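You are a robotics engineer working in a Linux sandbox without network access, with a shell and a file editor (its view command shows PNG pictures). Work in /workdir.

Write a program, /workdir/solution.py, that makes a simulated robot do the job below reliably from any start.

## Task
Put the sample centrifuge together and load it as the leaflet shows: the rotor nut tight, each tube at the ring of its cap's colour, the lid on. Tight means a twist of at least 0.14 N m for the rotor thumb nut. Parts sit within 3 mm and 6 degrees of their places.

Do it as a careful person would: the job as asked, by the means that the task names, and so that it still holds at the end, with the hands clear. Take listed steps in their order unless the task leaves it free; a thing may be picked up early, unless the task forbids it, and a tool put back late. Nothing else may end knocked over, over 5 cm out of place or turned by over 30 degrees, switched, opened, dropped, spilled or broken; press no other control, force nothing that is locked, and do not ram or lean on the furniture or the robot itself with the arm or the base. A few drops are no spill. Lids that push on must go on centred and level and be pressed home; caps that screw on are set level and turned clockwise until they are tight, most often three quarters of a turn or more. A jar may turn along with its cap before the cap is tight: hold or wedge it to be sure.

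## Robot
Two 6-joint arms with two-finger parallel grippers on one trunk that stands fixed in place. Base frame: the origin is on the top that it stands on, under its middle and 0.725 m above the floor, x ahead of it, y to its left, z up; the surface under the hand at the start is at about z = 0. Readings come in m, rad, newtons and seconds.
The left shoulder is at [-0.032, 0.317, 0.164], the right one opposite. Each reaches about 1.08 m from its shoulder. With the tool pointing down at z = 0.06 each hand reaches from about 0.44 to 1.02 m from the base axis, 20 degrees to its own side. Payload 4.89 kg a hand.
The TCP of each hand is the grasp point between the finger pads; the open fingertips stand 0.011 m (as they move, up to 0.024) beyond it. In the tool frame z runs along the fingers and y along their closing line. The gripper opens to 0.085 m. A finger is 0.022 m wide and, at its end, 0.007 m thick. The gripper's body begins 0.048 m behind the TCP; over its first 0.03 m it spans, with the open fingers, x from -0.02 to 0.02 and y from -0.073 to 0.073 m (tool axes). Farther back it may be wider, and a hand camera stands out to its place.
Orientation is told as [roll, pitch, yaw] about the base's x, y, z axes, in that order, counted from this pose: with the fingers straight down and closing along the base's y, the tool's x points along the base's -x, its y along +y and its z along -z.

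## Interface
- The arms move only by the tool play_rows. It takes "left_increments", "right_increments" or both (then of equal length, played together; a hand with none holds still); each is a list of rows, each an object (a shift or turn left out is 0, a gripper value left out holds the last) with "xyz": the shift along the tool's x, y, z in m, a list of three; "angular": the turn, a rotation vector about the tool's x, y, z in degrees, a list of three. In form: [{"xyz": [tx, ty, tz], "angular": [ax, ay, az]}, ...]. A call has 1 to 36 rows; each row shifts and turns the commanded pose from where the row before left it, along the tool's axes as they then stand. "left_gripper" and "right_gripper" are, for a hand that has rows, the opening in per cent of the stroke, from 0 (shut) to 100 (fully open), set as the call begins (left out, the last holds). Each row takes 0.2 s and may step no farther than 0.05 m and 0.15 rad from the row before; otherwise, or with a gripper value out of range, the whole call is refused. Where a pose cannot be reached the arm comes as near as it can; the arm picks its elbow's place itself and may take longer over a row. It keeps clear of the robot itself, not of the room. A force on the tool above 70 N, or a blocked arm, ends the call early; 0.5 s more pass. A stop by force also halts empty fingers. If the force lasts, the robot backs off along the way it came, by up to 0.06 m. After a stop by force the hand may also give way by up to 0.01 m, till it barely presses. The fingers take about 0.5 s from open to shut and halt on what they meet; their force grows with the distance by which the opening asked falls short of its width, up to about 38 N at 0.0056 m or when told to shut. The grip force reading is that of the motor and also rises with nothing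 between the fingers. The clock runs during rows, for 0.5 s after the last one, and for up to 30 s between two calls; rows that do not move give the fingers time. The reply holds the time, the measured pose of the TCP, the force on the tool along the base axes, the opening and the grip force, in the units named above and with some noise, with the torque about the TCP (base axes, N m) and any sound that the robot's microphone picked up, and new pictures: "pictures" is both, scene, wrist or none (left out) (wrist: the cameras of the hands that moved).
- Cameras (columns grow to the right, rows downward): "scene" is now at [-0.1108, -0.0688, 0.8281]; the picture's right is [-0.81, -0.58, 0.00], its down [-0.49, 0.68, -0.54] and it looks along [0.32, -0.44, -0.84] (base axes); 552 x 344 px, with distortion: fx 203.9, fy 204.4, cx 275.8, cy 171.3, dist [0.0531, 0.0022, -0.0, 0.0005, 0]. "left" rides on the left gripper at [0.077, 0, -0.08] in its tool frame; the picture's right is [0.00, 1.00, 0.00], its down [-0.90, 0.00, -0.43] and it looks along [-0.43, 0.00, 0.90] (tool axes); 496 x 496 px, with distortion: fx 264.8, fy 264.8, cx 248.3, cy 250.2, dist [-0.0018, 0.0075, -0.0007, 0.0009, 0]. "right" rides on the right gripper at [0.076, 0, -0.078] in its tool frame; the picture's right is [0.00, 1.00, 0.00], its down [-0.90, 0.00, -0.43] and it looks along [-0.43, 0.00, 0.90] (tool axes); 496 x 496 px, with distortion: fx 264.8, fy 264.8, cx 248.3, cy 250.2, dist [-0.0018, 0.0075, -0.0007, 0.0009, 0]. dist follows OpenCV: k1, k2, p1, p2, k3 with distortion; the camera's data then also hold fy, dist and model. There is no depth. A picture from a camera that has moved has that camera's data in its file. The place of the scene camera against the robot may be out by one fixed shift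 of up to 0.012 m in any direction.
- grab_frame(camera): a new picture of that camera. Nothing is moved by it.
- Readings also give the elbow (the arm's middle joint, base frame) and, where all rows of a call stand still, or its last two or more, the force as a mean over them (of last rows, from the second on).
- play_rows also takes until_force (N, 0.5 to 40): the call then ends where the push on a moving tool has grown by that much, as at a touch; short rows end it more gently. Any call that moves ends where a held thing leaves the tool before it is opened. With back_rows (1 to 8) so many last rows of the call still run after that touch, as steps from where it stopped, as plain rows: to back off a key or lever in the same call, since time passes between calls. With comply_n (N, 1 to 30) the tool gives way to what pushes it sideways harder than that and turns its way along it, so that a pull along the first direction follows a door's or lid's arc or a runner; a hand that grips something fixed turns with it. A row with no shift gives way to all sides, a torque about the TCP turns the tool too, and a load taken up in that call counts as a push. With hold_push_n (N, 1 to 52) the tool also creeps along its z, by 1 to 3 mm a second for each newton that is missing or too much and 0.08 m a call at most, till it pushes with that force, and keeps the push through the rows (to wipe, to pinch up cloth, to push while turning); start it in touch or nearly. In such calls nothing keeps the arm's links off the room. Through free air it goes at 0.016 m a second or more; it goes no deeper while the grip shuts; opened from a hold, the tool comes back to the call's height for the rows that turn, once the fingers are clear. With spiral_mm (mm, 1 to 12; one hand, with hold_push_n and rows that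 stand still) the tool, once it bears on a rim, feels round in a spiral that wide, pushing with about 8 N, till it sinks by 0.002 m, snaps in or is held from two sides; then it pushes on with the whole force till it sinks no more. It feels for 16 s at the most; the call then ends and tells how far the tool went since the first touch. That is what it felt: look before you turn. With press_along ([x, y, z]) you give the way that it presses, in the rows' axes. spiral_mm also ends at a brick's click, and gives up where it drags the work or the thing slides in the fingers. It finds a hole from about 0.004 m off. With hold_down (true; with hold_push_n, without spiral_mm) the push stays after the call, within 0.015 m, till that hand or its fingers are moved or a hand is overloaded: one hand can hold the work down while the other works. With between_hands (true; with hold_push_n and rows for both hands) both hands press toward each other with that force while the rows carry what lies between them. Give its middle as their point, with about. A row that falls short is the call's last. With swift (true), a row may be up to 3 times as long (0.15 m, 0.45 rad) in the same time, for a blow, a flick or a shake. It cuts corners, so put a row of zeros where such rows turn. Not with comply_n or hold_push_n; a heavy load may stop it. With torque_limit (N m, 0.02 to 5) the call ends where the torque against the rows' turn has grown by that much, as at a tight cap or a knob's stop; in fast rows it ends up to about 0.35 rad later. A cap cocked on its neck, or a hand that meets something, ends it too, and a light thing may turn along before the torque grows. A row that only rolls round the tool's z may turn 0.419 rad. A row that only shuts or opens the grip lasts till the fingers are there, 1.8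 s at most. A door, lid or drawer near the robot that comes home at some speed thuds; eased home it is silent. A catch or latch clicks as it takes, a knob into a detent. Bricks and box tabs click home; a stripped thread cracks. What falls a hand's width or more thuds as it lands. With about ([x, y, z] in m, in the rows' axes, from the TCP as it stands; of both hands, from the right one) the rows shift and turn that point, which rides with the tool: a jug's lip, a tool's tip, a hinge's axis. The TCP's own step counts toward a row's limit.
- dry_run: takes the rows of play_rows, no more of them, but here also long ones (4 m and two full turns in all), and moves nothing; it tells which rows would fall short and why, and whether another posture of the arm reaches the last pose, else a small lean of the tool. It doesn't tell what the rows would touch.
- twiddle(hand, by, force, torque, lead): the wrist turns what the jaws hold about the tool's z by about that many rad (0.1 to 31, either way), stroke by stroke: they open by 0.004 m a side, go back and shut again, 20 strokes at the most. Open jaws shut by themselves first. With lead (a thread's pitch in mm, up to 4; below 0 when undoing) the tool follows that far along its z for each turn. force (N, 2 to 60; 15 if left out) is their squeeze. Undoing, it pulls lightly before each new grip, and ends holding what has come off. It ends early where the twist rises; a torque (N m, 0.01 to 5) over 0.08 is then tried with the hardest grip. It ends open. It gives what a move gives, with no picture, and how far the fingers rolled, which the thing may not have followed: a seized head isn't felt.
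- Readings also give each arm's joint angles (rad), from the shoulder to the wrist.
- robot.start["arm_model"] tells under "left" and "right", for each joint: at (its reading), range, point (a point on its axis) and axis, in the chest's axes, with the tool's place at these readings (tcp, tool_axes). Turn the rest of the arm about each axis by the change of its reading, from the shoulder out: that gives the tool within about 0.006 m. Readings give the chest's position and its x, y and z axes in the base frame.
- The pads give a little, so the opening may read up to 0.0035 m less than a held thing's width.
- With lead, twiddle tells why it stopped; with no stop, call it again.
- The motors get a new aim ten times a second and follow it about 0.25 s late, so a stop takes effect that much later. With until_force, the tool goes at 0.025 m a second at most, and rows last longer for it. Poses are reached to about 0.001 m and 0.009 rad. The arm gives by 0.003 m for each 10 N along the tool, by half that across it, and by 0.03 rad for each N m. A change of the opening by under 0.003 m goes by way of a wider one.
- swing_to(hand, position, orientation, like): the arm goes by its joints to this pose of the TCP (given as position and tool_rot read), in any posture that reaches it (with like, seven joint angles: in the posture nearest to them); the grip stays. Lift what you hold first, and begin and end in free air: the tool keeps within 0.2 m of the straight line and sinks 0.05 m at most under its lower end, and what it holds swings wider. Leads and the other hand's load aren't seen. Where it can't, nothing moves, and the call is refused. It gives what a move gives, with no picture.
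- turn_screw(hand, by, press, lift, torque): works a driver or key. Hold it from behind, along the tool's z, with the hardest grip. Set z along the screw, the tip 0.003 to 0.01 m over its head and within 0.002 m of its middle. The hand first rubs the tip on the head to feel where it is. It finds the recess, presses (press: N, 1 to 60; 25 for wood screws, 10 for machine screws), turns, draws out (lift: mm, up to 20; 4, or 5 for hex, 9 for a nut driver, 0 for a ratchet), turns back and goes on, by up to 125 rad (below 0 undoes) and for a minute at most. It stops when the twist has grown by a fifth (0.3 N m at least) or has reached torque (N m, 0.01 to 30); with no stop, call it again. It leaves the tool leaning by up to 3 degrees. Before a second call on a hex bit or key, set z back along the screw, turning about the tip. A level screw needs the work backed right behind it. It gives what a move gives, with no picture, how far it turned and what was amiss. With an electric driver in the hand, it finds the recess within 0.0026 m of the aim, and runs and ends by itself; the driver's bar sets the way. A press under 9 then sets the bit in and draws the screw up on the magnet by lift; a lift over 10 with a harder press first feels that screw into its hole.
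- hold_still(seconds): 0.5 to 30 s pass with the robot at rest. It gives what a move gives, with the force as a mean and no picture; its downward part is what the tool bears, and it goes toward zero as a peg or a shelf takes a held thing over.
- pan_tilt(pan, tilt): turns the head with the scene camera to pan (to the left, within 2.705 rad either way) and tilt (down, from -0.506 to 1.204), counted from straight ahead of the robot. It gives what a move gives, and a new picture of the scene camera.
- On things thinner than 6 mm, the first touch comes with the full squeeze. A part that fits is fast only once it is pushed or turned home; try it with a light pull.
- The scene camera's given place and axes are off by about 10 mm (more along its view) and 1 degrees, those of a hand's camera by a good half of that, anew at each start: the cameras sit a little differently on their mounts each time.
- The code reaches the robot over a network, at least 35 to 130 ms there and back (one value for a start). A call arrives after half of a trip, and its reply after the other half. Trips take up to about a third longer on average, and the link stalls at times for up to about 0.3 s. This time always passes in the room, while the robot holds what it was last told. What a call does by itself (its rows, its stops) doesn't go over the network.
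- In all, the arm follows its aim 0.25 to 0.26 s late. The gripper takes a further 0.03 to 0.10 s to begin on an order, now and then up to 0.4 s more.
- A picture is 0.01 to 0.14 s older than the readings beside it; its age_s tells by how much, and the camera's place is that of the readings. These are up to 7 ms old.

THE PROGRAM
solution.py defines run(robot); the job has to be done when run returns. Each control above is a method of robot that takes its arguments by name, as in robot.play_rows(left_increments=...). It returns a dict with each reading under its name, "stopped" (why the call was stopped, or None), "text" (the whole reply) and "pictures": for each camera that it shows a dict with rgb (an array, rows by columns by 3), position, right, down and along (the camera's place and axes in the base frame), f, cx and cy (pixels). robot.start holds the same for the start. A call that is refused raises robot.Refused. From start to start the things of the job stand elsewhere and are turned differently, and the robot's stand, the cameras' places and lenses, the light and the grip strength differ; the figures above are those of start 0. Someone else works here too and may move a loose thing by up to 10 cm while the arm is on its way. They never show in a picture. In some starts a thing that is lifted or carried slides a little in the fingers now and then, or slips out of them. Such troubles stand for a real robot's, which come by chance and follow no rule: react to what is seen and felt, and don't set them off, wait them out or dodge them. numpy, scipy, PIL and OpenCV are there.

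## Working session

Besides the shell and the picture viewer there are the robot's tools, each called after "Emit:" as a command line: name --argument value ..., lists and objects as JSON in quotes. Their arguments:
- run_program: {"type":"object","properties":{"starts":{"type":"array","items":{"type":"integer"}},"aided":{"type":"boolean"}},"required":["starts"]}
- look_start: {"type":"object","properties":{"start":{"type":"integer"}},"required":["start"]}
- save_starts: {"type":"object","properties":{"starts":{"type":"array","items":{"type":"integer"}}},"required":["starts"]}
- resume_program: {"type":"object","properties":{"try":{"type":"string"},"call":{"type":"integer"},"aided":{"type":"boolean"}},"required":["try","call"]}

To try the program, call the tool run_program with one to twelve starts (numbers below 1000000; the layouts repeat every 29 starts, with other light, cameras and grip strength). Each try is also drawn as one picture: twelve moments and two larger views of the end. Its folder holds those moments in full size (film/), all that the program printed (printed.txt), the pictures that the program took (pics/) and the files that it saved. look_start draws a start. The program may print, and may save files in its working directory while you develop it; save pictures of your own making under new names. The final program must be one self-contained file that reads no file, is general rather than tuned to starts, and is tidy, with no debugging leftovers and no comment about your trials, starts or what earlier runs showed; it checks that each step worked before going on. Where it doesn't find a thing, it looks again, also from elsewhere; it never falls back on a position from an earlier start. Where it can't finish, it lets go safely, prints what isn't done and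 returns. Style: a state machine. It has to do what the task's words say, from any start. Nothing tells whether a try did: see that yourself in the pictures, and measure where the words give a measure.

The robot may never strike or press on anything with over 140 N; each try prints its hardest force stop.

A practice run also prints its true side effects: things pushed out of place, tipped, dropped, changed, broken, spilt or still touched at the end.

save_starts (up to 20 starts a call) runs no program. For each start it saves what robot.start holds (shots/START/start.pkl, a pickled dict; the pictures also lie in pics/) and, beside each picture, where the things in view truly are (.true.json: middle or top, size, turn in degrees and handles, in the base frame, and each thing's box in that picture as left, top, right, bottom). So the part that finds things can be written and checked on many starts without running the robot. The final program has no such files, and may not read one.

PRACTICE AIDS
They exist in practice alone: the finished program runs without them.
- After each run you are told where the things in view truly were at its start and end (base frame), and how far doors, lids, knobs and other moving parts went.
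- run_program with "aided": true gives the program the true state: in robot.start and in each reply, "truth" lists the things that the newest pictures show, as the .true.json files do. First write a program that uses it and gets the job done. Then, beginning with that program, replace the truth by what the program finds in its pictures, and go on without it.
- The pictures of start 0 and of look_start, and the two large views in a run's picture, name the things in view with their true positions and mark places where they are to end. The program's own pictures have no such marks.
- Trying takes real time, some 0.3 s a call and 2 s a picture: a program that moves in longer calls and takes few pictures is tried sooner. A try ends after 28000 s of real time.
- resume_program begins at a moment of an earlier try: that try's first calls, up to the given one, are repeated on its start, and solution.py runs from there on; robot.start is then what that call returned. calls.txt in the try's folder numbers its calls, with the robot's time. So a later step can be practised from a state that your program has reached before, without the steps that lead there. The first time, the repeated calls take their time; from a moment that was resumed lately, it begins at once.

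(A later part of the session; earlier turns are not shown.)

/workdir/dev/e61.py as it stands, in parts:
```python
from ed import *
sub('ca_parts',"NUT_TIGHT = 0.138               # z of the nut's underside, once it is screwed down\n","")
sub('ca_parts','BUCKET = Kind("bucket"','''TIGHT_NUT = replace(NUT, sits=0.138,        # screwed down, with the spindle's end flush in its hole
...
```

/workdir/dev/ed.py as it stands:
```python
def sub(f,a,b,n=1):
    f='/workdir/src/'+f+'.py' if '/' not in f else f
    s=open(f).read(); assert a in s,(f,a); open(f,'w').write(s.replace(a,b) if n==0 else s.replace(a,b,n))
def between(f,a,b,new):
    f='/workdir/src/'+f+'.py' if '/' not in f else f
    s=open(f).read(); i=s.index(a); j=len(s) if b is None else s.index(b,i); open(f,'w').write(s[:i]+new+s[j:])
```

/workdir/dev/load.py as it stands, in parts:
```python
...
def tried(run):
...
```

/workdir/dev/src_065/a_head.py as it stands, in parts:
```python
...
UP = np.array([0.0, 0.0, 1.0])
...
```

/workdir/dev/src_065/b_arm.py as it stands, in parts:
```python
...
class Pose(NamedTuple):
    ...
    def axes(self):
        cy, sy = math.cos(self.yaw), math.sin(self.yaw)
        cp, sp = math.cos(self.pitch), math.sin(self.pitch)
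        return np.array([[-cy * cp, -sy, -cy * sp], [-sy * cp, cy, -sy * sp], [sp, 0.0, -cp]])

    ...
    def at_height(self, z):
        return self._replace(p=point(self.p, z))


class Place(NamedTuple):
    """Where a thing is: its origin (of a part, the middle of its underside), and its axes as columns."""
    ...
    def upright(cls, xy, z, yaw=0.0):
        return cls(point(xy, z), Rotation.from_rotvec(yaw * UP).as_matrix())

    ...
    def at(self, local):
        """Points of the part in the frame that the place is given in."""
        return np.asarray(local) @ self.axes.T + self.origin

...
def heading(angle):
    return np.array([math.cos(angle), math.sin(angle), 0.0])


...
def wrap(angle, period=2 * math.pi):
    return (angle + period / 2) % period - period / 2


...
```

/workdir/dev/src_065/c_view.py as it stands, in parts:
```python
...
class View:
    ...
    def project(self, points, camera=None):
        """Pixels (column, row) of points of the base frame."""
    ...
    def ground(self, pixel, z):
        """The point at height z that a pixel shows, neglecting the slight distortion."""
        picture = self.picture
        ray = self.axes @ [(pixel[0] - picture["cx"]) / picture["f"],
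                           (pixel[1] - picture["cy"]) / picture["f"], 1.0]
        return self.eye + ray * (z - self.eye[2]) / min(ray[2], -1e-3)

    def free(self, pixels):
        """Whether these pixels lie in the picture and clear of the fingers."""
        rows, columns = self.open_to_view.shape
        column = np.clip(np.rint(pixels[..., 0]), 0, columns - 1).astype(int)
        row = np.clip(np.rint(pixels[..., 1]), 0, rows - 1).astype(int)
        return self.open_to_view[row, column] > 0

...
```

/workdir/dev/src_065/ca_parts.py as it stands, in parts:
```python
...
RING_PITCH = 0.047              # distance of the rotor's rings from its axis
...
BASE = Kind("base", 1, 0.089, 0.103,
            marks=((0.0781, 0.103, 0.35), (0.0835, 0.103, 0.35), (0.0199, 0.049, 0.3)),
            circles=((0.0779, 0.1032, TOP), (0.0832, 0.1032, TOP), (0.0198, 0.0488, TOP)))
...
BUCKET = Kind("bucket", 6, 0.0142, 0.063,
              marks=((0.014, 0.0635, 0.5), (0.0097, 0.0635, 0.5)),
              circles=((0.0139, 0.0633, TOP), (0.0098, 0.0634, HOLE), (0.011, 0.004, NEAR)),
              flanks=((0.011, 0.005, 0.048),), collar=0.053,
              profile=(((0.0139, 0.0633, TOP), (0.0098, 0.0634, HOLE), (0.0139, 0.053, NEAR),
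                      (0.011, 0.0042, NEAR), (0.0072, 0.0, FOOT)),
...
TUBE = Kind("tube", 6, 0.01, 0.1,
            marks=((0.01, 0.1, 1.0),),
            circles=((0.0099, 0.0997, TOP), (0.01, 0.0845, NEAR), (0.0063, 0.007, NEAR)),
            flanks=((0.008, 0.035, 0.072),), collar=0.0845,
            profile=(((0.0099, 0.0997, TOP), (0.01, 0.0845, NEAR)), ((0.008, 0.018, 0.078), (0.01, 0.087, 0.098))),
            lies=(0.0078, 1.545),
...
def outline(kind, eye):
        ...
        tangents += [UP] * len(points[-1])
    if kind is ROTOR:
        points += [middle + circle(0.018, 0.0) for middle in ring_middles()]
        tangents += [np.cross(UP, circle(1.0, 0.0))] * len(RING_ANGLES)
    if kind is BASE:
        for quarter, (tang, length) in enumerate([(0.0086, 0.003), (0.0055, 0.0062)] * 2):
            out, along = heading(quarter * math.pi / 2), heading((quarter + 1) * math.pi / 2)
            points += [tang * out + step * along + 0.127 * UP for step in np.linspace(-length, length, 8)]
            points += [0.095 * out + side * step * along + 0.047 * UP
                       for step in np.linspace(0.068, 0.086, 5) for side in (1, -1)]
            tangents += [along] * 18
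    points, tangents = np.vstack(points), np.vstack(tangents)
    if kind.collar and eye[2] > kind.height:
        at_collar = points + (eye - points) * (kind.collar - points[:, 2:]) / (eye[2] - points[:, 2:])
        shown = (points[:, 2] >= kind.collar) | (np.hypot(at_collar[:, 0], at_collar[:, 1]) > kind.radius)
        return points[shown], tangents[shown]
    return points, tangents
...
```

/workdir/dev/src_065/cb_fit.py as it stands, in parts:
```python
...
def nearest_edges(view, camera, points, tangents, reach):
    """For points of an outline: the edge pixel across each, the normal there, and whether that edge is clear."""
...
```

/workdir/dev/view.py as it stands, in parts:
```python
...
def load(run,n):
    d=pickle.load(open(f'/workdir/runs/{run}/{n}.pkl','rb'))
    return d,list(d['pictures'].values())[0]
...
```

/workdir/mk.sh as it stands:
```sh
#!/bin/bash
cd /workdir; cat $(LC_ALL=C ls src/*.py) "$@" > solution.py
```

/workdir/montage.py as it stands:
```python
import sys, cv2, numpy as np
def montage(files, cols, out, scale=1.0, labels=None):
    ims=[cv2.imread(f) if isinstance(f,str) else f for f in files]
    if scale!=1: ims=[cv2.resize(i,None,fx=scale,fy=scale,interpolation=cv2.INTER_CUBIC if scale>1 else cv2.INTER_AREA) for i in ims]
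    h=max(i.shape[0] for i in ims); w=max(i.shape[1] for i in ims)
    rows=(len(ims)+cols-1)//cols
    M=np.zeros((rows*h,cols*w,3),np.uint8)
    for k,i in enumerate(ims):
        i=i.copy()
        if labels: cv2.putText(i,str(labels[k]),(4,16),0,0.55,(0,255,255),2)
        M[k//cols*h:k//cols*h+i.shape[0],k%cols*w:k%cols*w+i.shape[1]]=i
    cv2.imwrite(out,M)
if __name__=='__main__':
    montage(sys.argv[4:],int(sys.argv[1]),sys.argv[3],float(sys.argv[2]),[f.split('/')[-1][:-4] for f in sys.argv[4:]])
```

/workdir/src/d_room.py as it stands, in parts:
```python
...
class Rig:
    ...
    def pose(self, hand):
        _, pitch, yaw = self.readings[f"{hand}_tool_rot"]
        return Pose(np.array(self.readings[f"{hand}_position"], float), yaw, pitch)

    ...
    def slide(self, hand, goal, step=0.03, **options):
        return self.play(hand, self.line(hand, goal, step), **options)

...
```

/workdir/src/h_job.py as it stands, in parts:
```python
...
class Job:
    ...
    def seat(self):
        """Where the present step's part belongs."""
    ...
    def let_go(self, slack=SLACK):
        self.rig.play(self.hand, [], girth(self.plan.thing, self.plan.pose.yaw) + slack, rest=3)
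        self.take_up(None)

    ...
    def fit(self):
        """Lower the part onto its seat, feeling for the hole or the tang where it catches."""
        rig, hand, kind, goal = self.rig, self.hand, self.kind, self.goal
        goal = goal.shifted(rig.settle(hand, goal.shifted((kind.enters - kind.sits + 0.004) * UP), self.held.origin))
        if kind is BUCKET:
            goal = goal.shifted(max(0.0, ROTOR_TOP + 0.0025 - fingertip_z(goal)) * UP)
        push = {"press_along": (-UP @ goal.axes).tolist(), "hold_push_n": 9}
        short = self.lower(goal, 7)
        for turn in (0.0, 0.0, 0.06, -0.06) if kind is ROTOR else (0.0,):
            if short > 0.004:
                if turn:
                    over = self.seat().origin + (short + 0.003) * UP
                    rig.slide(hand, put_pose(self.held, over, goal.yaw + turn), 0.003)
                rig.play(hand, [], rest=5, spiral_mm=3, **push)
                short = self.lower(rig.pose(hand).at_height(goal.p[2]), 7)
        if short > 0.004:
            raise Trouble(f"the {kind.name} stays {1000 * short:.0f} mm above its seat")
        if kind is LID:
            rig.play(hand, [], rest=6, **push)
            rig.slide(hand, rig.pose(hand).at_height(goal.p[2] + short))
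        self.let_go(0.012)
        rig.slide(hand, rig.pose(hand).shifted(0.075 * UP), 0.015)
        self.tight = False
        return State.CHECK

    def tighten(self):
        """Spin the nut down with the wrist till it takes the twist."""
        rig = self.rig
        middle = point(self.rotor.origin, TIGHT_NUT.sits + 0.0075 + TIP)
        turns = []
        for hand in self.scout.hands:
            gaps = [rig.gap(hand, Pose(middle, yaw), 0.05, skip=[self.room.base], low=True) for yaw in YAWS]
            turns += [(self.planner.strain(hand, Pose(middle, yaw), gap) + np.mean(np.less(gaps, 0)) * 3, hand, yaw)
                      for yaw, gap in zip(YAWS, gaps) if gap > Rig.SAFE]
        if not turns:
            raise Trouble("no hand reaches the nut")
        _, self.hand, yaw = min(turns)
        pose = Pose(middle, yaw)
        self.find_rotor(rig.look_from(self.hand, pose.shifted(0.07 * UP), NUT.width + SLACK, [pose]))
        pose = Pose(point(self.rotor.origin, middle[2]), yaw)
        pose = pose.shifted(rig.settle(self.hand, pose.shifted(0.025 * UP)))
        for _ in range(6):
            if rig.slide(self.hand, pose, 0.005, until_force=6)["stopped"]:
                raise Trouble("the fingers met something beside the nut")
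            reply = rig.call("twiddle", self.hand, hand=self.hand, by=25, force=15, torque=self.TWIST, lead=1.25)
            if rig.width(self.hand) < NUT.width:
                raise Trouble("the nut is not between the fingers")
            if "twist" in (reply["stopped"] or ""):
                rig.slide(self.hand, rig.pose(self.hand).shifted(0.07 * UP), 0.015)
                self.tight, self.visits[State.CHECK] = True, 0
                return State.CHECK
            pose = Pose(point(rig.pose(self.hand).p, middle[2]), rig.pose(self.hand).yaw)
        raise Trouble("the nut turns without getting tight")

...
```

View /workdir/m.png

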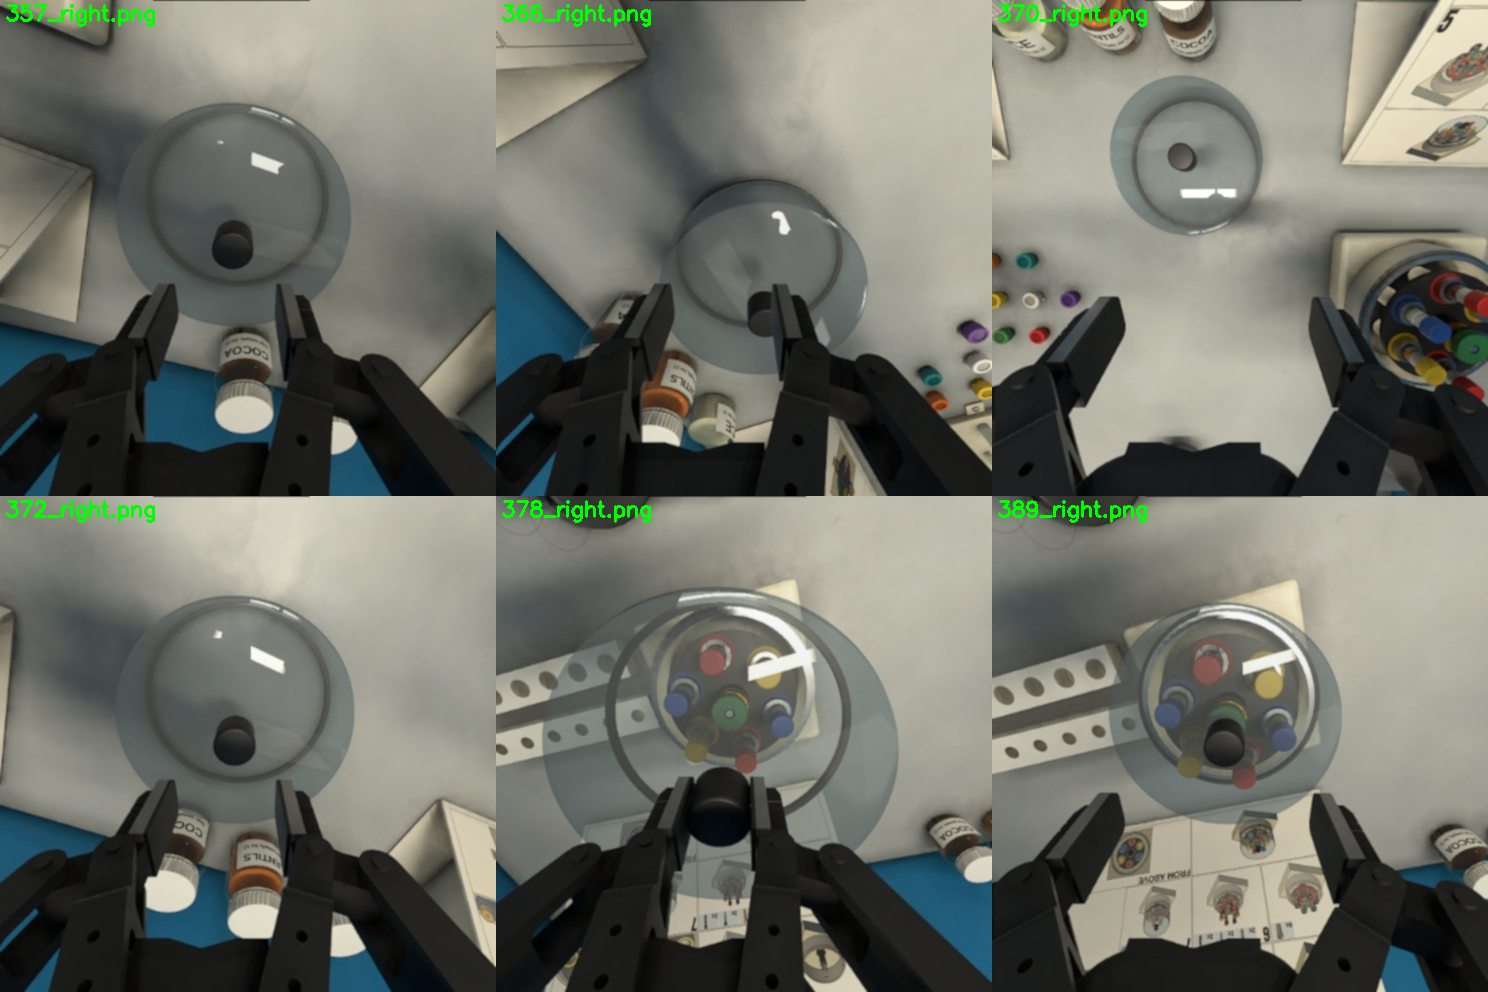

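```bash
cd /workdir/dev; cat > t99.py <<'E'
import pickle, glob, math, numpy as np
for d in ['060_start249','065_start280','065_start277','063_start270','063_start274','065_start281']:
    snaps=pickle.load(open(glob.glob('/workdir/runs/*'+d[3:])[0]+'/snaps.pkl','rb'))[0]
    yaw=lambda p: (math.degrees(math.atan2(p[1][1,0],p[1][0,0])))%180-90
    out=[];prev=None
    for k in sorted(snaps):
        s=snaps[k]
        if s['rotor'] and s['steps']:
            if s['state']=='fit': out.append(f"| {s['steps'][0][0][0]}{s['steps'][0][1]} {yaw(s['rotor']):+.1f}")
            elif prev=='check': out.append(f">{yaw(s['rotor']):+.1f}")
        prev=s['state']
    print(d,' '.join(out))
E
python3 t99.py
cat > t100.py <<'E'
from load import *
# where are the block's edges and the tang's, with the centrifuge at 90 degrees?
res={}
for d in sorted(glob.glob('/workdir/runs/06[0-35]_*'))[::2]:
    run=os.path.basename(d); snaps=pickle.load(open(d+'/snaps.pkl','rb'))[0]
    S=next(snaps[k] for k in sorted(snaps) if snaps[k]['state']=='survey')
    vs=[v for v in tried(run) if v.m['state']=='measure'][-2:]
    base=Place(*S['base'][1]); P=Place.upright(base.origin,base.origin[2],math.pi/2)
    row=[]
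    for q in range(4):
        out,al=heading(q*math.pi/2),heading((q+1)*math.pi/2)
        for side in (1,-1):
            offs=[]
            for v in vs:
                pts=P.at(np.array([0.095*out+side*s*al+0.047*UP for s in np.linspace(0.068,0.086,5)]))
                px,n,f=nearest_edges(v,(v.eye,v.axes),pts,np.tile(P.axes@al,(5,1)),4)
                f&=v.free(v.project(pts))
                if f.sum()>=4: offs.append(np.median([((v.ground(p,pts[0,2])-P.origin)@P.axes)@out for p in px[f]]))
            row.append(' '.join(f'{1000*o:.1f}' for o in offs).ljust(9))
    print(run[-3:],f'{math.degrees(base.yaw):.1f}',' | '.join(row))
E
python3 t100.py
```

```text
060_start249 >-1.4 | w0 -1.5 >-1.4 | n0 -1.4 >-1.4 >-1.4 | b0 -1.4 >-1.7 | b1 -1.8 >-2.4 | b2 -2.4 >-2.4 | b3 -2.5 >-1.9 | b4 -2.0 >-2.8 | b5 -2.8 >-3.0 | t0 -2.9 >-3.0 | t1 -3.0 >-3.0 | t2 -2.9 >-3.4 | t3 -3.5 >-4.0 | t4 -4.0 >-3.9 | t5 -4.1 >-4.1 | l0 -4.1
065_start280 
065_start277 >-1.3 | w0 -1.4 >-1.4 | n0 -1.3 >-1.4 >-1.3 | b0 -1.3 >-1.6 | b1 -1.6 >-1.0 | b2 -1.0 >-0.8 | b3 -0.8 >+0.5 | b4 +0.6 >+0.5 | b5 +0.5 >+0.7 | t0 +0.7 >+0.7 | t1 +0.7 >+0.9 | t2 +0.9 >+0.8 | t3 +0.8 >+1.0 | t4 +1.1 >+1.1 | t5 +1.0 >+1.1 | l0 +1.1
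063_start270 >+0.0 | w0 -0.1 >-0.1 | n0 -0.1 >-0.1 >-0.1 | b0 -0.1 >+2.5 | b1 +2.5 >+2.7 | b2 +2.6 >+4.0 | b3 +4.1 >+4.1 | b4 +4.0 >+4.1 | b5 +4.3 >+3.7 | t0 +3.7 >+3.7 | t1 +3.7 >+3.7 | t2 +3.6 >+3.5 | t3 +3.7 >+3.6 | t4 +3.5 >+3.4 | t5 +3.5 >+2.8 | l0 +2.8
063_start274 >-1.2 | w0 -1.3 >-1.3 | n0 -1.3 >-1.3 >-1.2 >-1.3 >-1.3 | b0 -1.2 >-0.4 | b1 -0.3 >+0.2 | b2 +0.2 >+0.5 | b3 +0.5 >+0.6 | b4 +0.5 >-1.0 | b5 -1.1 >+1.5 | t0 +1.5 >+1.5 | t1 +1.5 >+1.7 | t2 +1.7 >+1.7 | t3 +1.7 >+1.6 | t4 +1.7 >+1.6 | t5 +1.6 >+2.0 | l0 +2.0
065_start281 >+1.0 | w0 +1.0 >+1.1 | n0 +1.0 >+1.0 >+1.0 | b0 +1.1 >+0.7 | b1 +0.7 >-0.0 | b2 -0.0 >-0.1 | b3 -0.1 >+0.0 | b4 +0.1 >-0.0 | b5 -0.1 >-0.9 | t0 -0.8 >-0.9 | t1 -0.9 >-1.4 | t2 -1.3 >-1.2 | t3 -1.3 >-0.6 | t4 -0.6 >-0.6 | t5 -0.6 >-0.7 | l0 -0.7
249 88.7 93.4 93.5 | 93.7 93.7 | 93.2 93.0 | 92.8 93.4 | 92.5 93.6 | 93.2 93.1 | 92.9 93.4 | 93.2 94.2
251 91.1 93.5 94.1 | 93.4      | 93.6 93.2 | 93.1 93.3 | 92.7 94.1 | 93.1      | 92.9 93.7 | 93.3 94.2
253 88.8 93.4      | 93.7 93.4 | 93.4 93.0 | 93.7 92.8 | 93.4      | 93.1 92.5 | 92.7 93.3 | 93.3 93.9
255 88.8 93.8 93.9 | 93.7 93.8 | 93.2 93.4 | 93.3 93.5 | 92.8 92.0 | 93.5 92.8 | 93.0 92.9 | 93.5 93.2
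257 88.7 93.7 93.6 | 93.6 93.5 | 93.4 93.4 | 93.4 93.2 | 92.3 94.0 | 92.8 92.9 | 93.0 92.3 | 93.2 93.6
259 88.9 93.7 93.9 | 93.9 93.9 | 93.3 93.5 | 93.6 93.5 | 92.7 92.7 | 93.3 93.5 | 93.2 92.9 | 93.6 93.3
261 91.1 93.9 93.7 | 94.0 93.5 | 93.3 93.4 | 93.5 93.1 | 92.9 93.6 | 92.8 93.0 | 93.6 93.1 | 93.6 93.3
263 89.0 94.3 93.8 | 93.9 93.9 | 93.2 93.6 | 93.4 93.5 | 92.3 93.1 | 92.8 93.3 | 93.4 93.5 | 93.8 93.9
265 88.7 93.7      | 93.7 93.8 | 93.3 93.1 | 93.3 93.3 | 92.5      | 93.0 93.4 | 93.1 93.3 | 93.1 93.3
267 88.9 94.1 93.8 | 94.3 93.8 | 93.7 93.5 | 93.4 93.6 | 92.9 93.9 | 92.8 93.3 | 93.2 92.8 | 93.7 93.9
269 88.7 93.3      | 93.8 93.5 | 93.0 93.1 | 93.0 93.5 | 92.1      | 93.1 93.4 | 93.2 92.8 | 93.3 93.6
271 88.7 93.6      | 93.7 93.9 | 93.3 93.0 | 93.2 93.4 | 92.5      | 93.1 91.8 | 93.2 93.0 | 93.3 93.3
273 90.9 94.0 94.3 | 94.2      | 94.0 93.6 | 94.1 93.3 | 93.0 93.1 | 92.9 91.8 | 93.1 93.7 | 93.5 93.3
275 91.1 93.6 93.8 | 93.8      | 92.9 93.9 | 93.2 94.0 | 93.3 92.8 | 93.1      | 94.0 92.8 | 94.1 93.5
277 88.7 93.9      | 93.8      | 93.3 93.2 | 93.2 93.2 | 92.9      | 92.9      | 93.1 93.0 | 93.7 93.5
279 88.8 93.9      | 93.7      | 93.6 93.3 | 93.4 93.6 | 92.3      | 92.6      | 92.8 92.6 | 93.6 93.9
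281 91.3 93.8 93.8 | 93.6 93.8 | 93.3 93.4 | 93.3      | 93.1      | 93.2 93.4 | 93.5 93.0 | 93.6     
```

```bash
cd /workdir/dev; cp -r ../src src_068; python3 - <<'E'
from ed import *
sub('ca_parts','points += [0.095 * out + side','points += [0.0934 * out + side')
sub('h_job','''            rig.slide(hand, rig.pose(hand).at_height(goal.p[2] + short))
        self.let_go(0.012)
''','''            rig.slide(hand, rig.pose(hand).at_height(goal.p[2] + short))
        if kind in (BUCKET, TUBE):
            self.centre_rotor()
        self.let_go(0.012)
''')
sub('h_job','''    def tighten(self):
''','''    def centre_rotor(self):
        """Parts nudge the rotor within its play on the tang: ease it back to the middle by the one just set in."""
        turn = np.clip(wrap(self.room.base.place.yaw - self.rotor.yaw, math.pi), -0.075, 0.075)
        if abs(turn) > 0.012:
            aim = self.rig.aim[self.hand].origin + turn * RING_PITCH * self.seat().axes[:, 1]
            self.rig.slide(self.hand, self.goal._replace(p=aim), 0.001, until_force=4, rest=1)

    def tighten(self):
''')
E
cat > t101.py <<'E'
from load import *
out=[]
for d in sorted(glob.glob('/workdir/runs/06[0-35]_*')):
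    run=os.path.basename(d); snaps=pickle.load(open(d+'/snaps.pkl','rb'))[0]
    S=next(snaps[k] for k in sorted(snaps) if snaps[k]['state']=='survey')
    views=[v for v in tried(run) if v.m['state']=='measure'][-2:]
    o=Place(*S['base'][1]).origin
    guess=Place.upright(o+(0.001,-0.001,0),0.0)
    middle = fit(views, BASE, guess, (0.003, 0.003, 0.001, 0, 0, 0), reaches=(7, 4, 2.5)).place.origin
    fits = [fit(views, BASE, Place.upright(middle, middle[2], yaw), (0.001, 0.001, 0.001, 0, 0, 0.1)) for yaw in np.radians(np.arange(0, 180, 6))]
    best = max(fits, key=lambda each: each.match)
    rival=max(f.match for f in fits if abs(wrap(f.place.yaw-best.place.yaw,math.pi))>0.2)
    print(run[-3:],f'{math.degrees(best.place.yaw):.1f} m {best.match:.2f} rival {rival:.2f}',np.round(1000*(best.place.origin-o),1), end=' ; ')
E
python3 t101.py
```

```text
249 90.0 m 0.75 rival 0.65 [0. 0. 0.] ; 250 90.0 m 0.68 rival 0.57 [-0.   0.   0.1] ; 251 89.9 m 0.79 rival 0.68 [0. 0. 0.] ; 252 90.1 m 0.80 rival 0.74 [ 0.  0. -0.] ; 253 90.1 m 0.77 rival 0.66 [-0.   0.  -0.1] ; 254 90.1 m 0.80 rival 0.74 [-0.   0.1 -0. ] ; 255 90.1 m 0.80 rival 0.68 [-0.  0. -0.] ; 256 90.0 m 0.74 rival 0.62 [-0.   0.   0.1] ; 257 90.0 m 0.75 rival 0.63 [-0.   0.  -0.1] ; 258 90.0 m 0.75 rival 0.64 [-0.   0.   0.1] ; 259 90.1 m 0.80 rival 0.73 [-0.  0.  0.] ; 260 89.9 m 0.68 rival 0.59 [-0.1  0.2 -0.3] ; 261 90.0 m 0.80 rival 0.74 [0.  0.  0.1] ; 262 90.1 m 0.76 rival 0.70 [-0.  0.  0.] ; 263 90.1 m 0.74 rival 0.63 [0.  0.1 0.1] ; 264 89.9 m 0.75 rival 0.65 [0.  0.  0.2] ; 265 90.1 m 0.82 rival 0.75 [-0.   0.  -0.1] ; 266 89.9 m 0.73 rival 0.61 [ 0.   0.  -0.1] ; 267 90.0 m 0.71 rival 0.60 [-0.   0.   0.1] ; 268 90.0 m 0.74 rival 0.63 [0.  0.  0.1] ; 269 90.1 m 0.75 rival 0.63 [-0.   0.  -0.2] ; 270 90.1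 m 0.79 rival 0.66 [-0.  0.  0.] ; 271 90.1 m 0.78 rival 0.68 [-0.  0. -0.] ; 272 90.1 m 0.80 rival 0.68 [0. 0. 0.] ; 273 90.0 m 0.71 rival 0.64 [-0.   0.1  0.2] ; 274 90.1 m 0.74 rival 0.63 [0.  0.  0.1] ; 275 90.1 m 0.76 rival 0.64 [-0.   0.   0.1] ; 276 90.0 m 0.74 rival 0.63 [-0.   0.   0.2] ; 277 90.1 m 0.80 rival 0.66 [ 0.   0.  -0.1] ; 278 90.0 m 0.71 rival 0.58 [ 0.   0.  -0.1] ; 279 90.1 m 0.73 rival 0.59 [0. 0. 0.] ; 280 90.0 m 0.71 rival 0.58 [-0.  0. -0.] ; 281 90.0 m 0.77 rival 0.68 [0. 0. 0.] ; 293 90.0 m 0.80 rival 0.72 [ 0.   0.  -0.1] ; 
```

```bash
cd /workdir; ./mk.sh dev/log.py
```

```text
(no output)
```

Emit:
run_program --starts '[270,280,302,306,307,308]'

```text
start 270: the program ran to its end; ended at 900 s after 343 calls; force stops 0; side effects: none; picture: runs/069_start270/film.png
truly, at the start (base frame, m): rotor middle [0.188, -0.084, 0.013], turned -32.0 degrees; clamp washer middle [0.333, -0.176, 0.005], turned -122.0 degrees; steel bucket middle [0.416, -0.51, 0.032], turned 63.0 degrees; red capped tube middle [0.334, -0.604, 0.056], turned -94.0 degrees; blue capped tube middle [0.344, -0.481, 0.056], turned -94.0 degrees; yellow capped tube middle [0.341, -0.522, 0.056], turned -94.0 degrees; red capped tube middle [0.328, -0.686, 0.056], turned -94.0 degrees; steel bucket middle [0.436, -0.613, 0.032], turned -97.0 degrees; blue capped tube middle [0.338, -0.563, 0.056], turned -94.0 degrees; steel bucket middle [0.393, -0.807, 0.032], turned 6.0 degrees; yellow capped tube middle [0.331, -0.645, 0.056], turned -94.0 degrees; dome lid middle [0.495, -0.048, 0.05], turned -172.0 degrees; rotor thumb nut middle [0.23, 0.064, 0.008], turned 88.0 degrees; centrifuge leaflet middle [0.618, -0.408, 0.133], turned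 -88.0 degrees; centrifuge base middle [0.33, -0.34, 0.077], turned -90.0 degrees; tube holder middle [0.336, -0.583, 0.021], turned -94.0 degrees
truly, at the end (base frame, m): rotor middle [0.33, -0.34, 0.116], turned -90.0 degrees; clamp washer middle [0.33, -0.34, 0.134], turned -88.0 degrees; steel bucket middle [0.283, -0.339, 0.09], turned -68.0 degrees; red capped tube middle [0.282, -0.339, 0.112], turned 179.0 degrees; steel bucket middle [0.306, -0.381, 0.09], turned 169.0 degrees; blue capped tube middle [0.353, -0.3, 0.112], turned 7.0 degrees; steel bucket middle [0.306, -0.299, 0.09], turned 174.0 degrees; yellow capped tube middle [0.306, -0.299, 0.112], turned 120.0 degrees; steel bucket middle [0.354, -0.3, 0.09], turned 78.0 degrees; red capped tube middle [0.377, -0.34, 0.112], turned -5.0 degrees; steel bucket middle [0.377, -0.34, 0.09], turned -56.0 degrees; blue capped tube middle [0.307, -0.381, 0.112], turned -157.0 degrees; steel bucket middle [0.354, -0.381, 0.09], turned -5.0 degrees; yellow capped tube middle [0.354, -0.38, 0.112], turned -100.0 degrees; dome lid middle [0.33, -0.34, 0.145], turned 148.0 degrees; rotor thumb nut middle [0.33, -0.34, 0.146], turned -11.0 degrees
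Done: the centrifuge is loaded and shut.
calls 343 time 899.6 pics 70 cpu 58 MB 353

start 280: the program ran to its end; ended at 909 s after 332 calls; force stops 0; side effects: none; picture: runs/069_start280/film.png
truly, at the start (base frame, m): rotor middle [0.243, 0.212, 0.013], turned -67.0 degrees; clamp washer middle [0.09, 0.269, 0.005], turned -99.0 degrees; steel bucket middle [0.081, 0.039, 0.032], turned 40.0 degrees; red capped tube middle [0.315, -0.26, 0.056], turned -90.0 degrees; steel bucket middle [0.255, -0.218, 0.032], turned -157.0 degrees; blue capped tube middle [0.315, -0.137, 0.056], turned -90.0 degrees; steel bucket middle [0.099, -0.144, 0.032], turned -52.0 degrees; yellow capped tube middle [0.315, -0.178, 0.056], turned -90.0 degrees; steel bucket middle [0.401, -0.269, 0.032], turned 137.0 degrees; red capped tube middle [0.315, -0.342, 0.056], turned -90.0 degrees; steel bucket middle [0.134, -0.024, 0.032], turned -81.0 degrees; blue capped tube middle [0.315, -0.219, 0.056], turned -90.0 degrees; steel bucket middle [0.4, -0.16, 0.032], turned 119.0 degrees; yellow capped tube middle [0.315, -0.301, 0.056], turned -90.0 degrees; dome lid middle [0.474, 0.261, 0.05], turned -86.0 degrees; rotor thumb nut middle [0.251, 0.34, 0.008], turned -179.0 degrees
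truly, at the end (base frame, m): rotor middle [0.28, 0.01, 0.116], turned -90.0 degrees; clamp washer middle [0.28, 0.009, 0.134], turned 174.0 degrees; steel bucket middle [0.257, -0.031, 0.09], turned -148.0 degrees; red capped tube middle [0.234, 0.01, 0.112], turned -3.0 degrees; steel bucket middle [0.303, -0.031, 0.09], turned 143.0 degrees; blue capped tube middle [0.304, 0.05, 0.112], turned -5.0 degrees; steel bucket middle [0.304, 0.05, 0.09], turned 94.0 degrees; yellow capped tube middle [0.303, -0.031, 0.112], turned -59.0 degrees; steel bucket middle [0.234, 0.01, 0.09], turned -52.0 degrees; red capped tube middle [0.327, 0.01, 0.112], turned -2.0 degrees; steel bucket middle [0.257, 0.05, 0.09], turned 168.0 degrees; blue capped tube middle [0.257, -0.031, 0.112], turned -159.0 degrees; steel bucket middle [0.327, 0.01, 0.09], turned 98.0 degrees; yellow capped tube middle [0.257, 0.049, 0.112], turned 36.0 degrees; dome lid middle [0.28, 0.009, 0.145], turned -125.0 degrees; rotor thumb nut middle [0.28, 0.01, 0.146], turned 144.0 degrees
Done: the centrifuge is loaded and shut.
calls 332 time 909.3 pics 68 cpu 69 MB 538

start 302: the program ran to its end; ended at 892 s after 336 calls; force stops 0; side effects: none; picture: runs/069_start302/film.png
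truly, at the start (base frame, m): rotor middle [0.288, 0.159, 0.013], turned -69.0 degrees; clamp washer middle [0.244, 0.354, 0.005], turned -50.0 degrees; steel bucket middle [0.484, 0.077, 0.032], turned -130.0 degrees; red capped tube middle [0.368, -0.329, 0.056], turned -89.0 degrees; steel bucket middle [0.457, -0.262, 0.032], turned 63.0 degrees; blue capped tube middle [0.365, -0.206, 0.056], turned -89.0 degrees; steel bucket middle [0.463, -0.095, 0.032], turned -167.0 degrees; yellow capped tube middle [0.366, -0.247, 0.056], turned -89.0 degrees; steel bucket middle [0.334, -0.493, 0.032], turned 57.0 degrees; red capped tube middle [0.37, -0.411, 0.056], turned -89.0 degrees; steel bucket middle [0.487, -0.189, 0.032], turned 57.0 degrees; blue capped tube middle [0.367, -0.288, 0.056], turned -89.0 degrees; steel bucket middle [0.503, -0.414, 0.032], turned 159.0 degrees; yellow capped tube middle [0.369, -0.37, 0.056], turned -89.0 degrees; dome lid middle [0.508, 0.215, 0.05], turned -88.0 degrees; rotor thumb nut middle [0.068, 0.258, 0.008], turned 140.0 degrees
truly, at the end (base frame, m): rotor middle [0.33, -0.04, 0.116], turned -90.0 degrees; clamp washer middle [0.33, -0.04, 0.134], turned -31.0 degrees; steel bucket middle [0.353, -0.081, 0.09], turned 119.0 degrees; red capped tube middle [0.283, -0.04, 0.112], turned 180.0 degrees; steel bucket middle [0.283, -0.041, 0.09], turned -121.0 degrees; blue capped tube middle [0.352, 0.001, 0.112], turned -50.0 degrees; steel bucket middle [0.307, 0.0, 0.09], turned 138.0 degrees; yellow capped tube middle [0.307, -0.001, 0.112], turned -57.0 degrees; steel bucket middle [0.306, -0.081, 0.09], turned -11.0 degrees; red capped tube middle [0.375, -0.04, 0.112], turned 0.0 degrees; steel bucket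 middle [0.376, -0.04, 0.09], turned 44.0 degrees; blue capped tube middle [0.306, -0.081, 0.112], turned 159.0 degrees; steel bucket middle [0.353, 0.0, 0.09], turned -126.0 degrees; yellow capped tube middle [0.353, -0.082, 0.112], turned -127.0 degrees; dome lid middle [0.33, -0.041, 0.145], turned -124.0 degrees; rotor thumb nut middle [0.33, -0.04, 0.146], turned 121.0 degrees
Done: the centrifuge is loaded and shut.
calls 336 time 892.3 pics 70 cpu 68 MB 537

start 306: the program ran to its end; ended at 957 s after 349 calls; force stops 0; side effects: none; picture: runs/069_start306/film.png
truly, at the start (base frame, m): rotor middle [0.214, 0.174, 0.013], turned 6.0 degrees; clamp washer middle [0.223, 0.326, 0.005], turned 113.0 degrees; steel bucket middle [0.163, -0.142, 0.032], turned 37.0 degrees; red capped tube middle [0.37, -0.332, 0.056], turned -89.0 degrees; steel bucket middle [0.538, -0.429, 0.032], turned -9.0 degrees; blue capped tube middle [0.367, -0.209, 0.056], turned -89.0 degrees; steel bucket middle [0.426, -0.198, 0.032], turned -171.0 degrees; yellow capped tube middle [0.368, -0.25, 0.056], turned -89.0 degrees; steel bucket middle [0.105, -0.175, 0.032], turned 142.0 degrees; red capped tube middle [0.372, -0.414, 0.056], turned -89.0 degrees; steel bucket middle [0.182, -0.431, 0.032], turned -157.0 degrees; blue capped tube middle [0.369, -0.291, 0.056], turned -89.0 degrees; steel bucket middle [0.438, -0.364, 0.032], turned 55.0 degrees; yellow capped tube middle [0.371, -0.373, 0.056], turned -89.0 degrees; dome lid middle [0.478, 0.21, 0.05], turned 162.0 degrees; rotor thumb nut middle [0.297, 0.295, 0.008], turned 76.0 degrees
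truly, at the end (base frame, m): rotor middle [0.33, -0.04, 0.116], turned -90.0 degrees; clamp washer middle [0.33, -0.04, 0.134], turned 128.0 degrees; steel bucket middle [0.307, 0.001, 0.09], turned -97.0 degrees; red capped tube middle [0.376, -0.039, 0.112], turned 8.0 degrees; steel bucket middle [0.307, -0.08, 0.09], turned -116.0 degrees; blue capped tube middle [0.306, -0.079, 0.112], turned 131.0 degrees; steel bucket middle [0.283, -0.039, 0.09], turned -17.0 degrees; yellow capped tube middle [0.354, -0.081, 0.112], turned 122.0 degrees; steel bucket middle [0.354, -0.08, 0.09], turned 154.0 degrees; red capped tube middle [0.284, -0.04, 0.112], turned 163.0 degrees; steel bucket middle [0.353, 0.0, 0.09], turned -88.0 degrees; blue capped tube middle [0.353, 0.0, 0.112], turned -22.0 degrees; steel bucket middle [0.376, -0.039, 0.09], turned 65.0 degrees; yellow capped tube middle [0.307, 0.0, 0.112], turned 56.0 degrees; dome lid middle [0.331, -0.04, 0.145], turned 128.0 degrees; rotor thumb nut middle [0.33, -0.04, 0.146], turned 44.0 degrees
approach: the right arm would fall short
Done: the centrifuge is loaded and shut.
calls 349 time 957.3 pics 71 cpu 74 MB 542

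start 307: the program ran to its end; ended at 904 s after 330 calls; force stops 0; side effects: none; picture: runs/069_start307/film.png
truly, at the start (base frame, m): rotor middle [0.055, 0.151, 0.013], turned 6.0 degrees; clamp washer middle [0.24, 0.208, 0.005], turned -50.0 degrees; steel bucket middle [0.421, 0.02, 0.032], turned 31.0 degrees; red capped tube middle [0.28, -0.274, 0.056], turned -90.0 degrees; steel bucket middle [0.103, -0.099, 0.032], turned -110.0 degrees; blue capped tube middle [0.281, -0.151, 0.056], turned -90.0 degrees; steel bucket middle [0.388, -0.272, 0.032], turned 51.0 degrees; yellow capped tube middle [0.281, -0.192, 0.056], turned -90.0 degrees; steel bucket middle [0.393, -0.13, 0.032], turned 118.0 degrees; red capped tube middle [0.28, -0.356, 0.056], turned -90.0 degrees; steel bucket middle [0.145, -0.029, 0.032], turned 164.0 degrees; blue capped tube middle [0.281, -0.233, 0.056], turned -90.0 degrees; steel bucket middle [0.103, -0.154, 0.032], turned 68.0 degrees; yellow capped tube middle [0.28, -0.315, 0.056], turned -90.0 degrees; dome lid middle [0.462, 0.248, 0.05], turned -85.0 degrees; rotor thumb nut middle [0.3, 0.374, 0.008], turned 65.0 degrees
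truly, at the end (base frame, m): rotor middle [0.28, 0.011, 0.116], turned 90.0 degrees; clamp washer middle [0.28, 0.011, 0.134], turned -62.0 degrees; steel bucket middle [0.303, -0.03, 0.09], turned 138.0 degrees; red capped tube middle [0.233, 0.01, 0.112], turned 176.0 degrees; steel bucket middle [0.256, -0.03, 0.09], turned 126.0 degrees; blue capped tube middle [0.302, 0.051, 0.112], turned 24.0 degrees; steel bucket middle [0.233, 0.01, 0.09], turned -143.0 degrees; yellow capped tube middle [0.302, -0.029, 0.112], turned -61.0 degrees; steel bucket middle [0.326, 0.01, 0.09], turned 169.0 degrees; red capped tube middle [0.326, 0.011, 0.112], turned -2.0 degrees; steel bucket middle [0.257, 0.051, 0.09], turned -110.0 degrees; blue capped tube middle [0.257, -0.029, 0.112], turned -146.0 degrees; steel bucket middle [0.303, 0.051, 0.09], turned -159.0 degrees; yellow capped tube middle [0.257, 0.051, 0.112], turned 34.0 degrees; dome lid middle [0.279, 0.01, 0.145], turned -131.0 degrees; rotor thumb nut middle [0.28, 0.01, 0.146], turned -13.0 degrees
#312 moved lid [22. 78.  0.]
Done: the centrifuge is loaded and shut.
calls 330 time 904.0 pics 69 cpu 72 MB 539

start 308: the program ran to its end; ended at 950 s after 360 calls; force stops 0; side effects: none; picture: runs/069_start308/film.png
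truly, at the start (base frame, m): rotor middle [0.276, 0.231, 0.013], turned -87.0 degrees; clamp washer middle [0.371, 0.339, 0.005], turned -113.0 degrees; steel bucket middle [0.463, -0.053, 0.032], turned -98.0 degrees; red capped tube middle [0.365, -0.26, 0.056], turned -90.0 degrees; steel bucket middle [0.471, 0.018, 0.032], turned -105.0 degrees; blue capped tube middle [0.365, -0.137, 0.056], turned -90.0 degrees; steel bucket middle [0.182, -0.258, 0.032], turned -46.0 degrees; yellow capped tube middle [0.365, -0.178, 0.056], turned -90.0 degrees; steel bucket middle [0.489, -0.194, 0.032], turned -91.0 degrees; red capped tube middle [0.365, -0.342, 0.056], turned -90.0 degrees; steel bucket middle [0.31, -0.274, 0.032], turned 115.0 degrees; blue capped tube middle [0.365, -0.219, 0.056], turned -90.0 degrees; steel bucket middle [0.103, -0.048, 0.032], turned 124.0 degrees; yellow capped tube middle [0.365, -0.301, 0.056], turned -90.0 degrees; dome lid middle [0.514, 0.272, 0.05], turned -10.0 degrees; rotor thumb nut middle [0.302, 0.337, 0.008], turned 121.0 degrees
truly, at the end (base frame, m): rotor middle [0.33, 0.011, 0.116], turned -89.0 degrees; clamp washer middle [0.33, 0.011, 0.134], turned -152.0 degrees; steel bucket middle [0.306, 0.05, 0.09], turned 14.0 degrees; red capped tube middle [0.375, 0.012, 0.112], turned -176.0 degrees; steel bucket middle [0.308, -0.03, 0.09], turned -57.0 degrees; blue capped tube middle [0.308, -0.029, 0.112], turned -177.0 degrees; steel bucket middle [0.354, -0.029, 0.09], turned -33.0 degrees; yellow capped tube middle [0.354, -0.028, 0.112], turned -67.0 degrees; steel bucket middle [0.283, 0.009, 0.09], turned 72.0 degrees; red capped tube middle [0.284, 0.009, 0.112], turned -178.0 degrees; steel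 bucket middle [0.376, 0.012, 0.09], turned 107.0 degrees; blue capped tube middle [0.352, 0.053, 0.112], turned -47.0 degrees; steel bucket middle [0.352, 0.052, 0.09], turned 146.0 degrees; yellow capped tube middle [0.306, 0.051, 0.112], turned 40.0 degrees; dome lid middle [0.33, 0.01, 0.145], turned -52.0 degrees; rotor thumb nut middle [0.33, 0.01, 0.146], turned 65.0 degrees
Done: the centrifuge is loaded and shut.
calls 360 time 949.7 pics 76 cpu 87 MB 547
```

```bash
cd /workdir/dev; cat > t99.py <<'E'
import pickle, glob, math, sys, numpy as np
for d in sorted(glob.glob('/workdir/runs/'+sys.argv[1])):
    snaps=pickle.load(open(d+'/snaps.pkl','rb'))[0]
    yaw=lambda p: (math.degrees(math.atan2(p[1][1,0],p[1][0,0])))%180-90
    out=[];prev=None
    for k in sorted(snaps):
        s=snaps[k]
        if s['rotor'] and s['steps'] and prev=='check': out.append(f"{yaw(s['rotor']):+.1f}")
        prev=s['state']
    print(d[-3:],' '.join(out))
E
python3 t99.py '069_*'; grep -h "until_force': 4}" /workdir/runs/069_*/log.txt | cut -c1-190 | head -40
```

```text
270 +0.3 +0.3 +0.3 +0.3 -1.0 -0.2 +0.8 +2.0 +0.1 +0.2 +0.2 +0.2 +0.1 +0.3 +0.3 -0.2
280 +0.3 +0.2 +0.2 +0.4 +0.6 +0.3 +0.1 -0.1 +0.7 +1.0 +0.7 +0.3 +0.3 -1.5 -0.4 -0.4
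302 +0.2 +0.2 +0.3 +0.2 -0.2 -0.4 -0.7 -1.1 +0.9 -0.3 -0.4 -0.5 -0.4 -0.7 +0.3 +0.0
306 +0.1 +0.2 +0.1 +0.1 +0.6 +0.1 +1.1 +0.4 -0.2 -1.1 -1.0 -0.8 -0.9 -0.3 -0.2 -0.3
307 +0.1 +0.2 +0.2 +0.2 +0.1 +0.1 +0.7 +0.7 +0.8 -0.1 -0.0 -0.1 -0.1 -0.0 -0.2 -0.0
308 -0.5 -0.4 -0.4 -0.4 +0.6 +1.7 +0.7 +1.0 +0.1 +0.8 +1.0 +0.9 +0.8 +1.2 +1.1 +1.3
    #153 r 2 {'until_force': 4} p[ 0.285  -0.3397  0.1374] r[ 0.002  0.002 -2.813] w0.0281 F[0.4, 1.0, -1.2] e[ 1.4 -0.1  1.3] 
    #187 r 2 {'until_force': 4} p[ 0.3057 -0.3011  0.1343] r[-0.002  0.005  2.108] w0.0282 F[-1.9, 0.0, 3.8] e[ 0.1 -0.6 -1.8] 
    #206 l 3 {'until_force': 4} p[ 0.3533 -0.2996  0.1393] r[-0.002  0.003  1.078] w0.0279 F[0.6, 0.2, -0.4] e[-0.2  0.1  3.2] 
    #224 r 2 {'until_force': 4} p[0.3279 0.0112 0.1662] r[0.    0.019 0.021] w0.0205 F[-1.7, -0.2, 5.5] e[ 3.1 -0.8 -0.4] 
    #240 r 2 {'until_force': 4} p[0.2339 0.0102 0.1651] r[ 0.004  0.011 -3.131] w0.0207 F[-0.7, -0.1, 2.8] e[ 3.5 -0.7  0.5] 
    #295 l 3 {'until_force': 4} p[0.303  0.0488 0.169 ] r[-0.002  0.005  1.016] w0.0201 F[1.4, 0.7, -0.1] e[-1.7 -2.8  1.8] 
    #202 r 3 {'until_force': 4} p[0.3518 0.0008 0.1347] r[0.    0.009 1.03 ] w0.0272 F[0.3, -1.0, 0.2] e[ 0.4  1.2 -1.4] 
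    #218 r 2 {'until_force': 4} p[ 0.3053 -0.0801  0.1364] r[-0.002 -0.002 -2.075] w0.0272 F[0.6, 0.3, -0.5] e[0.  1.6 0.4] 
    #297 r 2 {'until_force': 4} p[0.352  0.0005 0.1653] r[-0.003  0.     1.035] w0.0204 F[-0.2, 0.1, 2.4] e[ 0.6 -0.5 -0.1] 
    #194 l 2 {'until_force': 4} p[ 0.3543 -0.0811  0.1367] r[-0.002 -0.005 -1.03 ] w0.027 F[-0.8, 0.8, -0.3] e[1.7 0.2 0.7] 
    #249 r 2 {'until_force': 4} p[ 0.2842 -0.0389  0.1651] r[0.    0.001 3.128] w0.0204 F[-0.7, 1.1, 2.8] e[-0.6  1.9  0.5] 
    #265 r 2 {'until_force': 4} p[ 0.3755 -0.0397  0.1636] r[ 0.     0.016 -0.014] w0.02 F[-0.2, -0.4, 2.4] e[-0.1 -0.8 -0.2] 
    #280 r 2 {'until_force': 4} p[0.3079 0.0006 0.1661] r[0.002 0.002 2.079] w0.02 F[0.6, 0.3, 4.6] e[ 0.  -0.3  0.8] 
    #296 r 2 {'until_force': 4} p[ 0.3551 -0.0809  0.1643] r[-0.005  0.011 -1.065] w0.0205 F[-0.2, 0.8, 3.5] e[ 0.8 -0.7  0.6] 
    #206 l 2 {'until_force': 4} p[ 0.2544 -0.0322  0.1392] r[ 0.003  0.178 -2.079] w0.0277 F[-0.2, -0.5, -0.5] e[-1.5 -0.3  1.6] 
    #166 r 3 {'until_force': 4} p[0.3056 0.0517 0.1363] r[0.    0.005 2.119] w0.027 F[0.9, -1.4, -0.2] e[-1.7  2.7  0.2] 
    #185 l 2 {'until_force': 4} p[ 0.3525 -0.029   0.1347] r[ 0.     0.004 -1.035] w0.0279 F[0.5, 0.3, 0.8] e[ 0.3 -0.3 -1.3] 
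    #203 l 3 {'until_force': 4} p[ 0.307  -0.0295  0.1348] r[-0.005  0.    -2.077] w0.0275 F[-1.3, 0.1, -0.3] e[ 1.7  0.3 -1.2] 
    #241 r 2 {'until_force': 4} p[0.284  0.0086 0.1652] r[-0.002  0.007 -3.131] w0.0205 F[-0.7, -0.4, 0.4] e[-0.8  3.1  1.3] 
    #258 r 2 {'until_force': 4} p[0.3757 0.011  0.1658] r[0.005 0.007 0.017] w0.0202 F[0.0, -0.1, 3.8] e[-2.6  3.2  0.9] 
    #274 r 2 {'until_force': 4} p[0.3056 0.0504 0.1656] r[-0.007  0.007  2.105] w0.0198 F[-0.1, -1.1, 3.5] e[-2.7  3.1  1. ] 
    #295 l 2 {'until_force': 4} p[ 0.3535 -0.0291  0.1662] r[ 0.005  0.009 -1.031] w0.0202 F[1.7, -0.6, 3.4] e[ 3.1 -0.3  0.7] 
    #314 l 3 {'until_force': 4} p[ 0.3073 -0.0296  0.1651] r[ 0.005  0.016 -2.075] w0.0203 F[0.2, -0.6, 3.8] e[3.1 0.6 0.1] 
    #333 r 2 {'until_force': 4} p[0.3529 0.0526 0.1654] r[ 0.002 -0.009  1.059] w0.0206 F[-0.4, 0.2, -0.2] e[-3.   4.8  1.3] 
```

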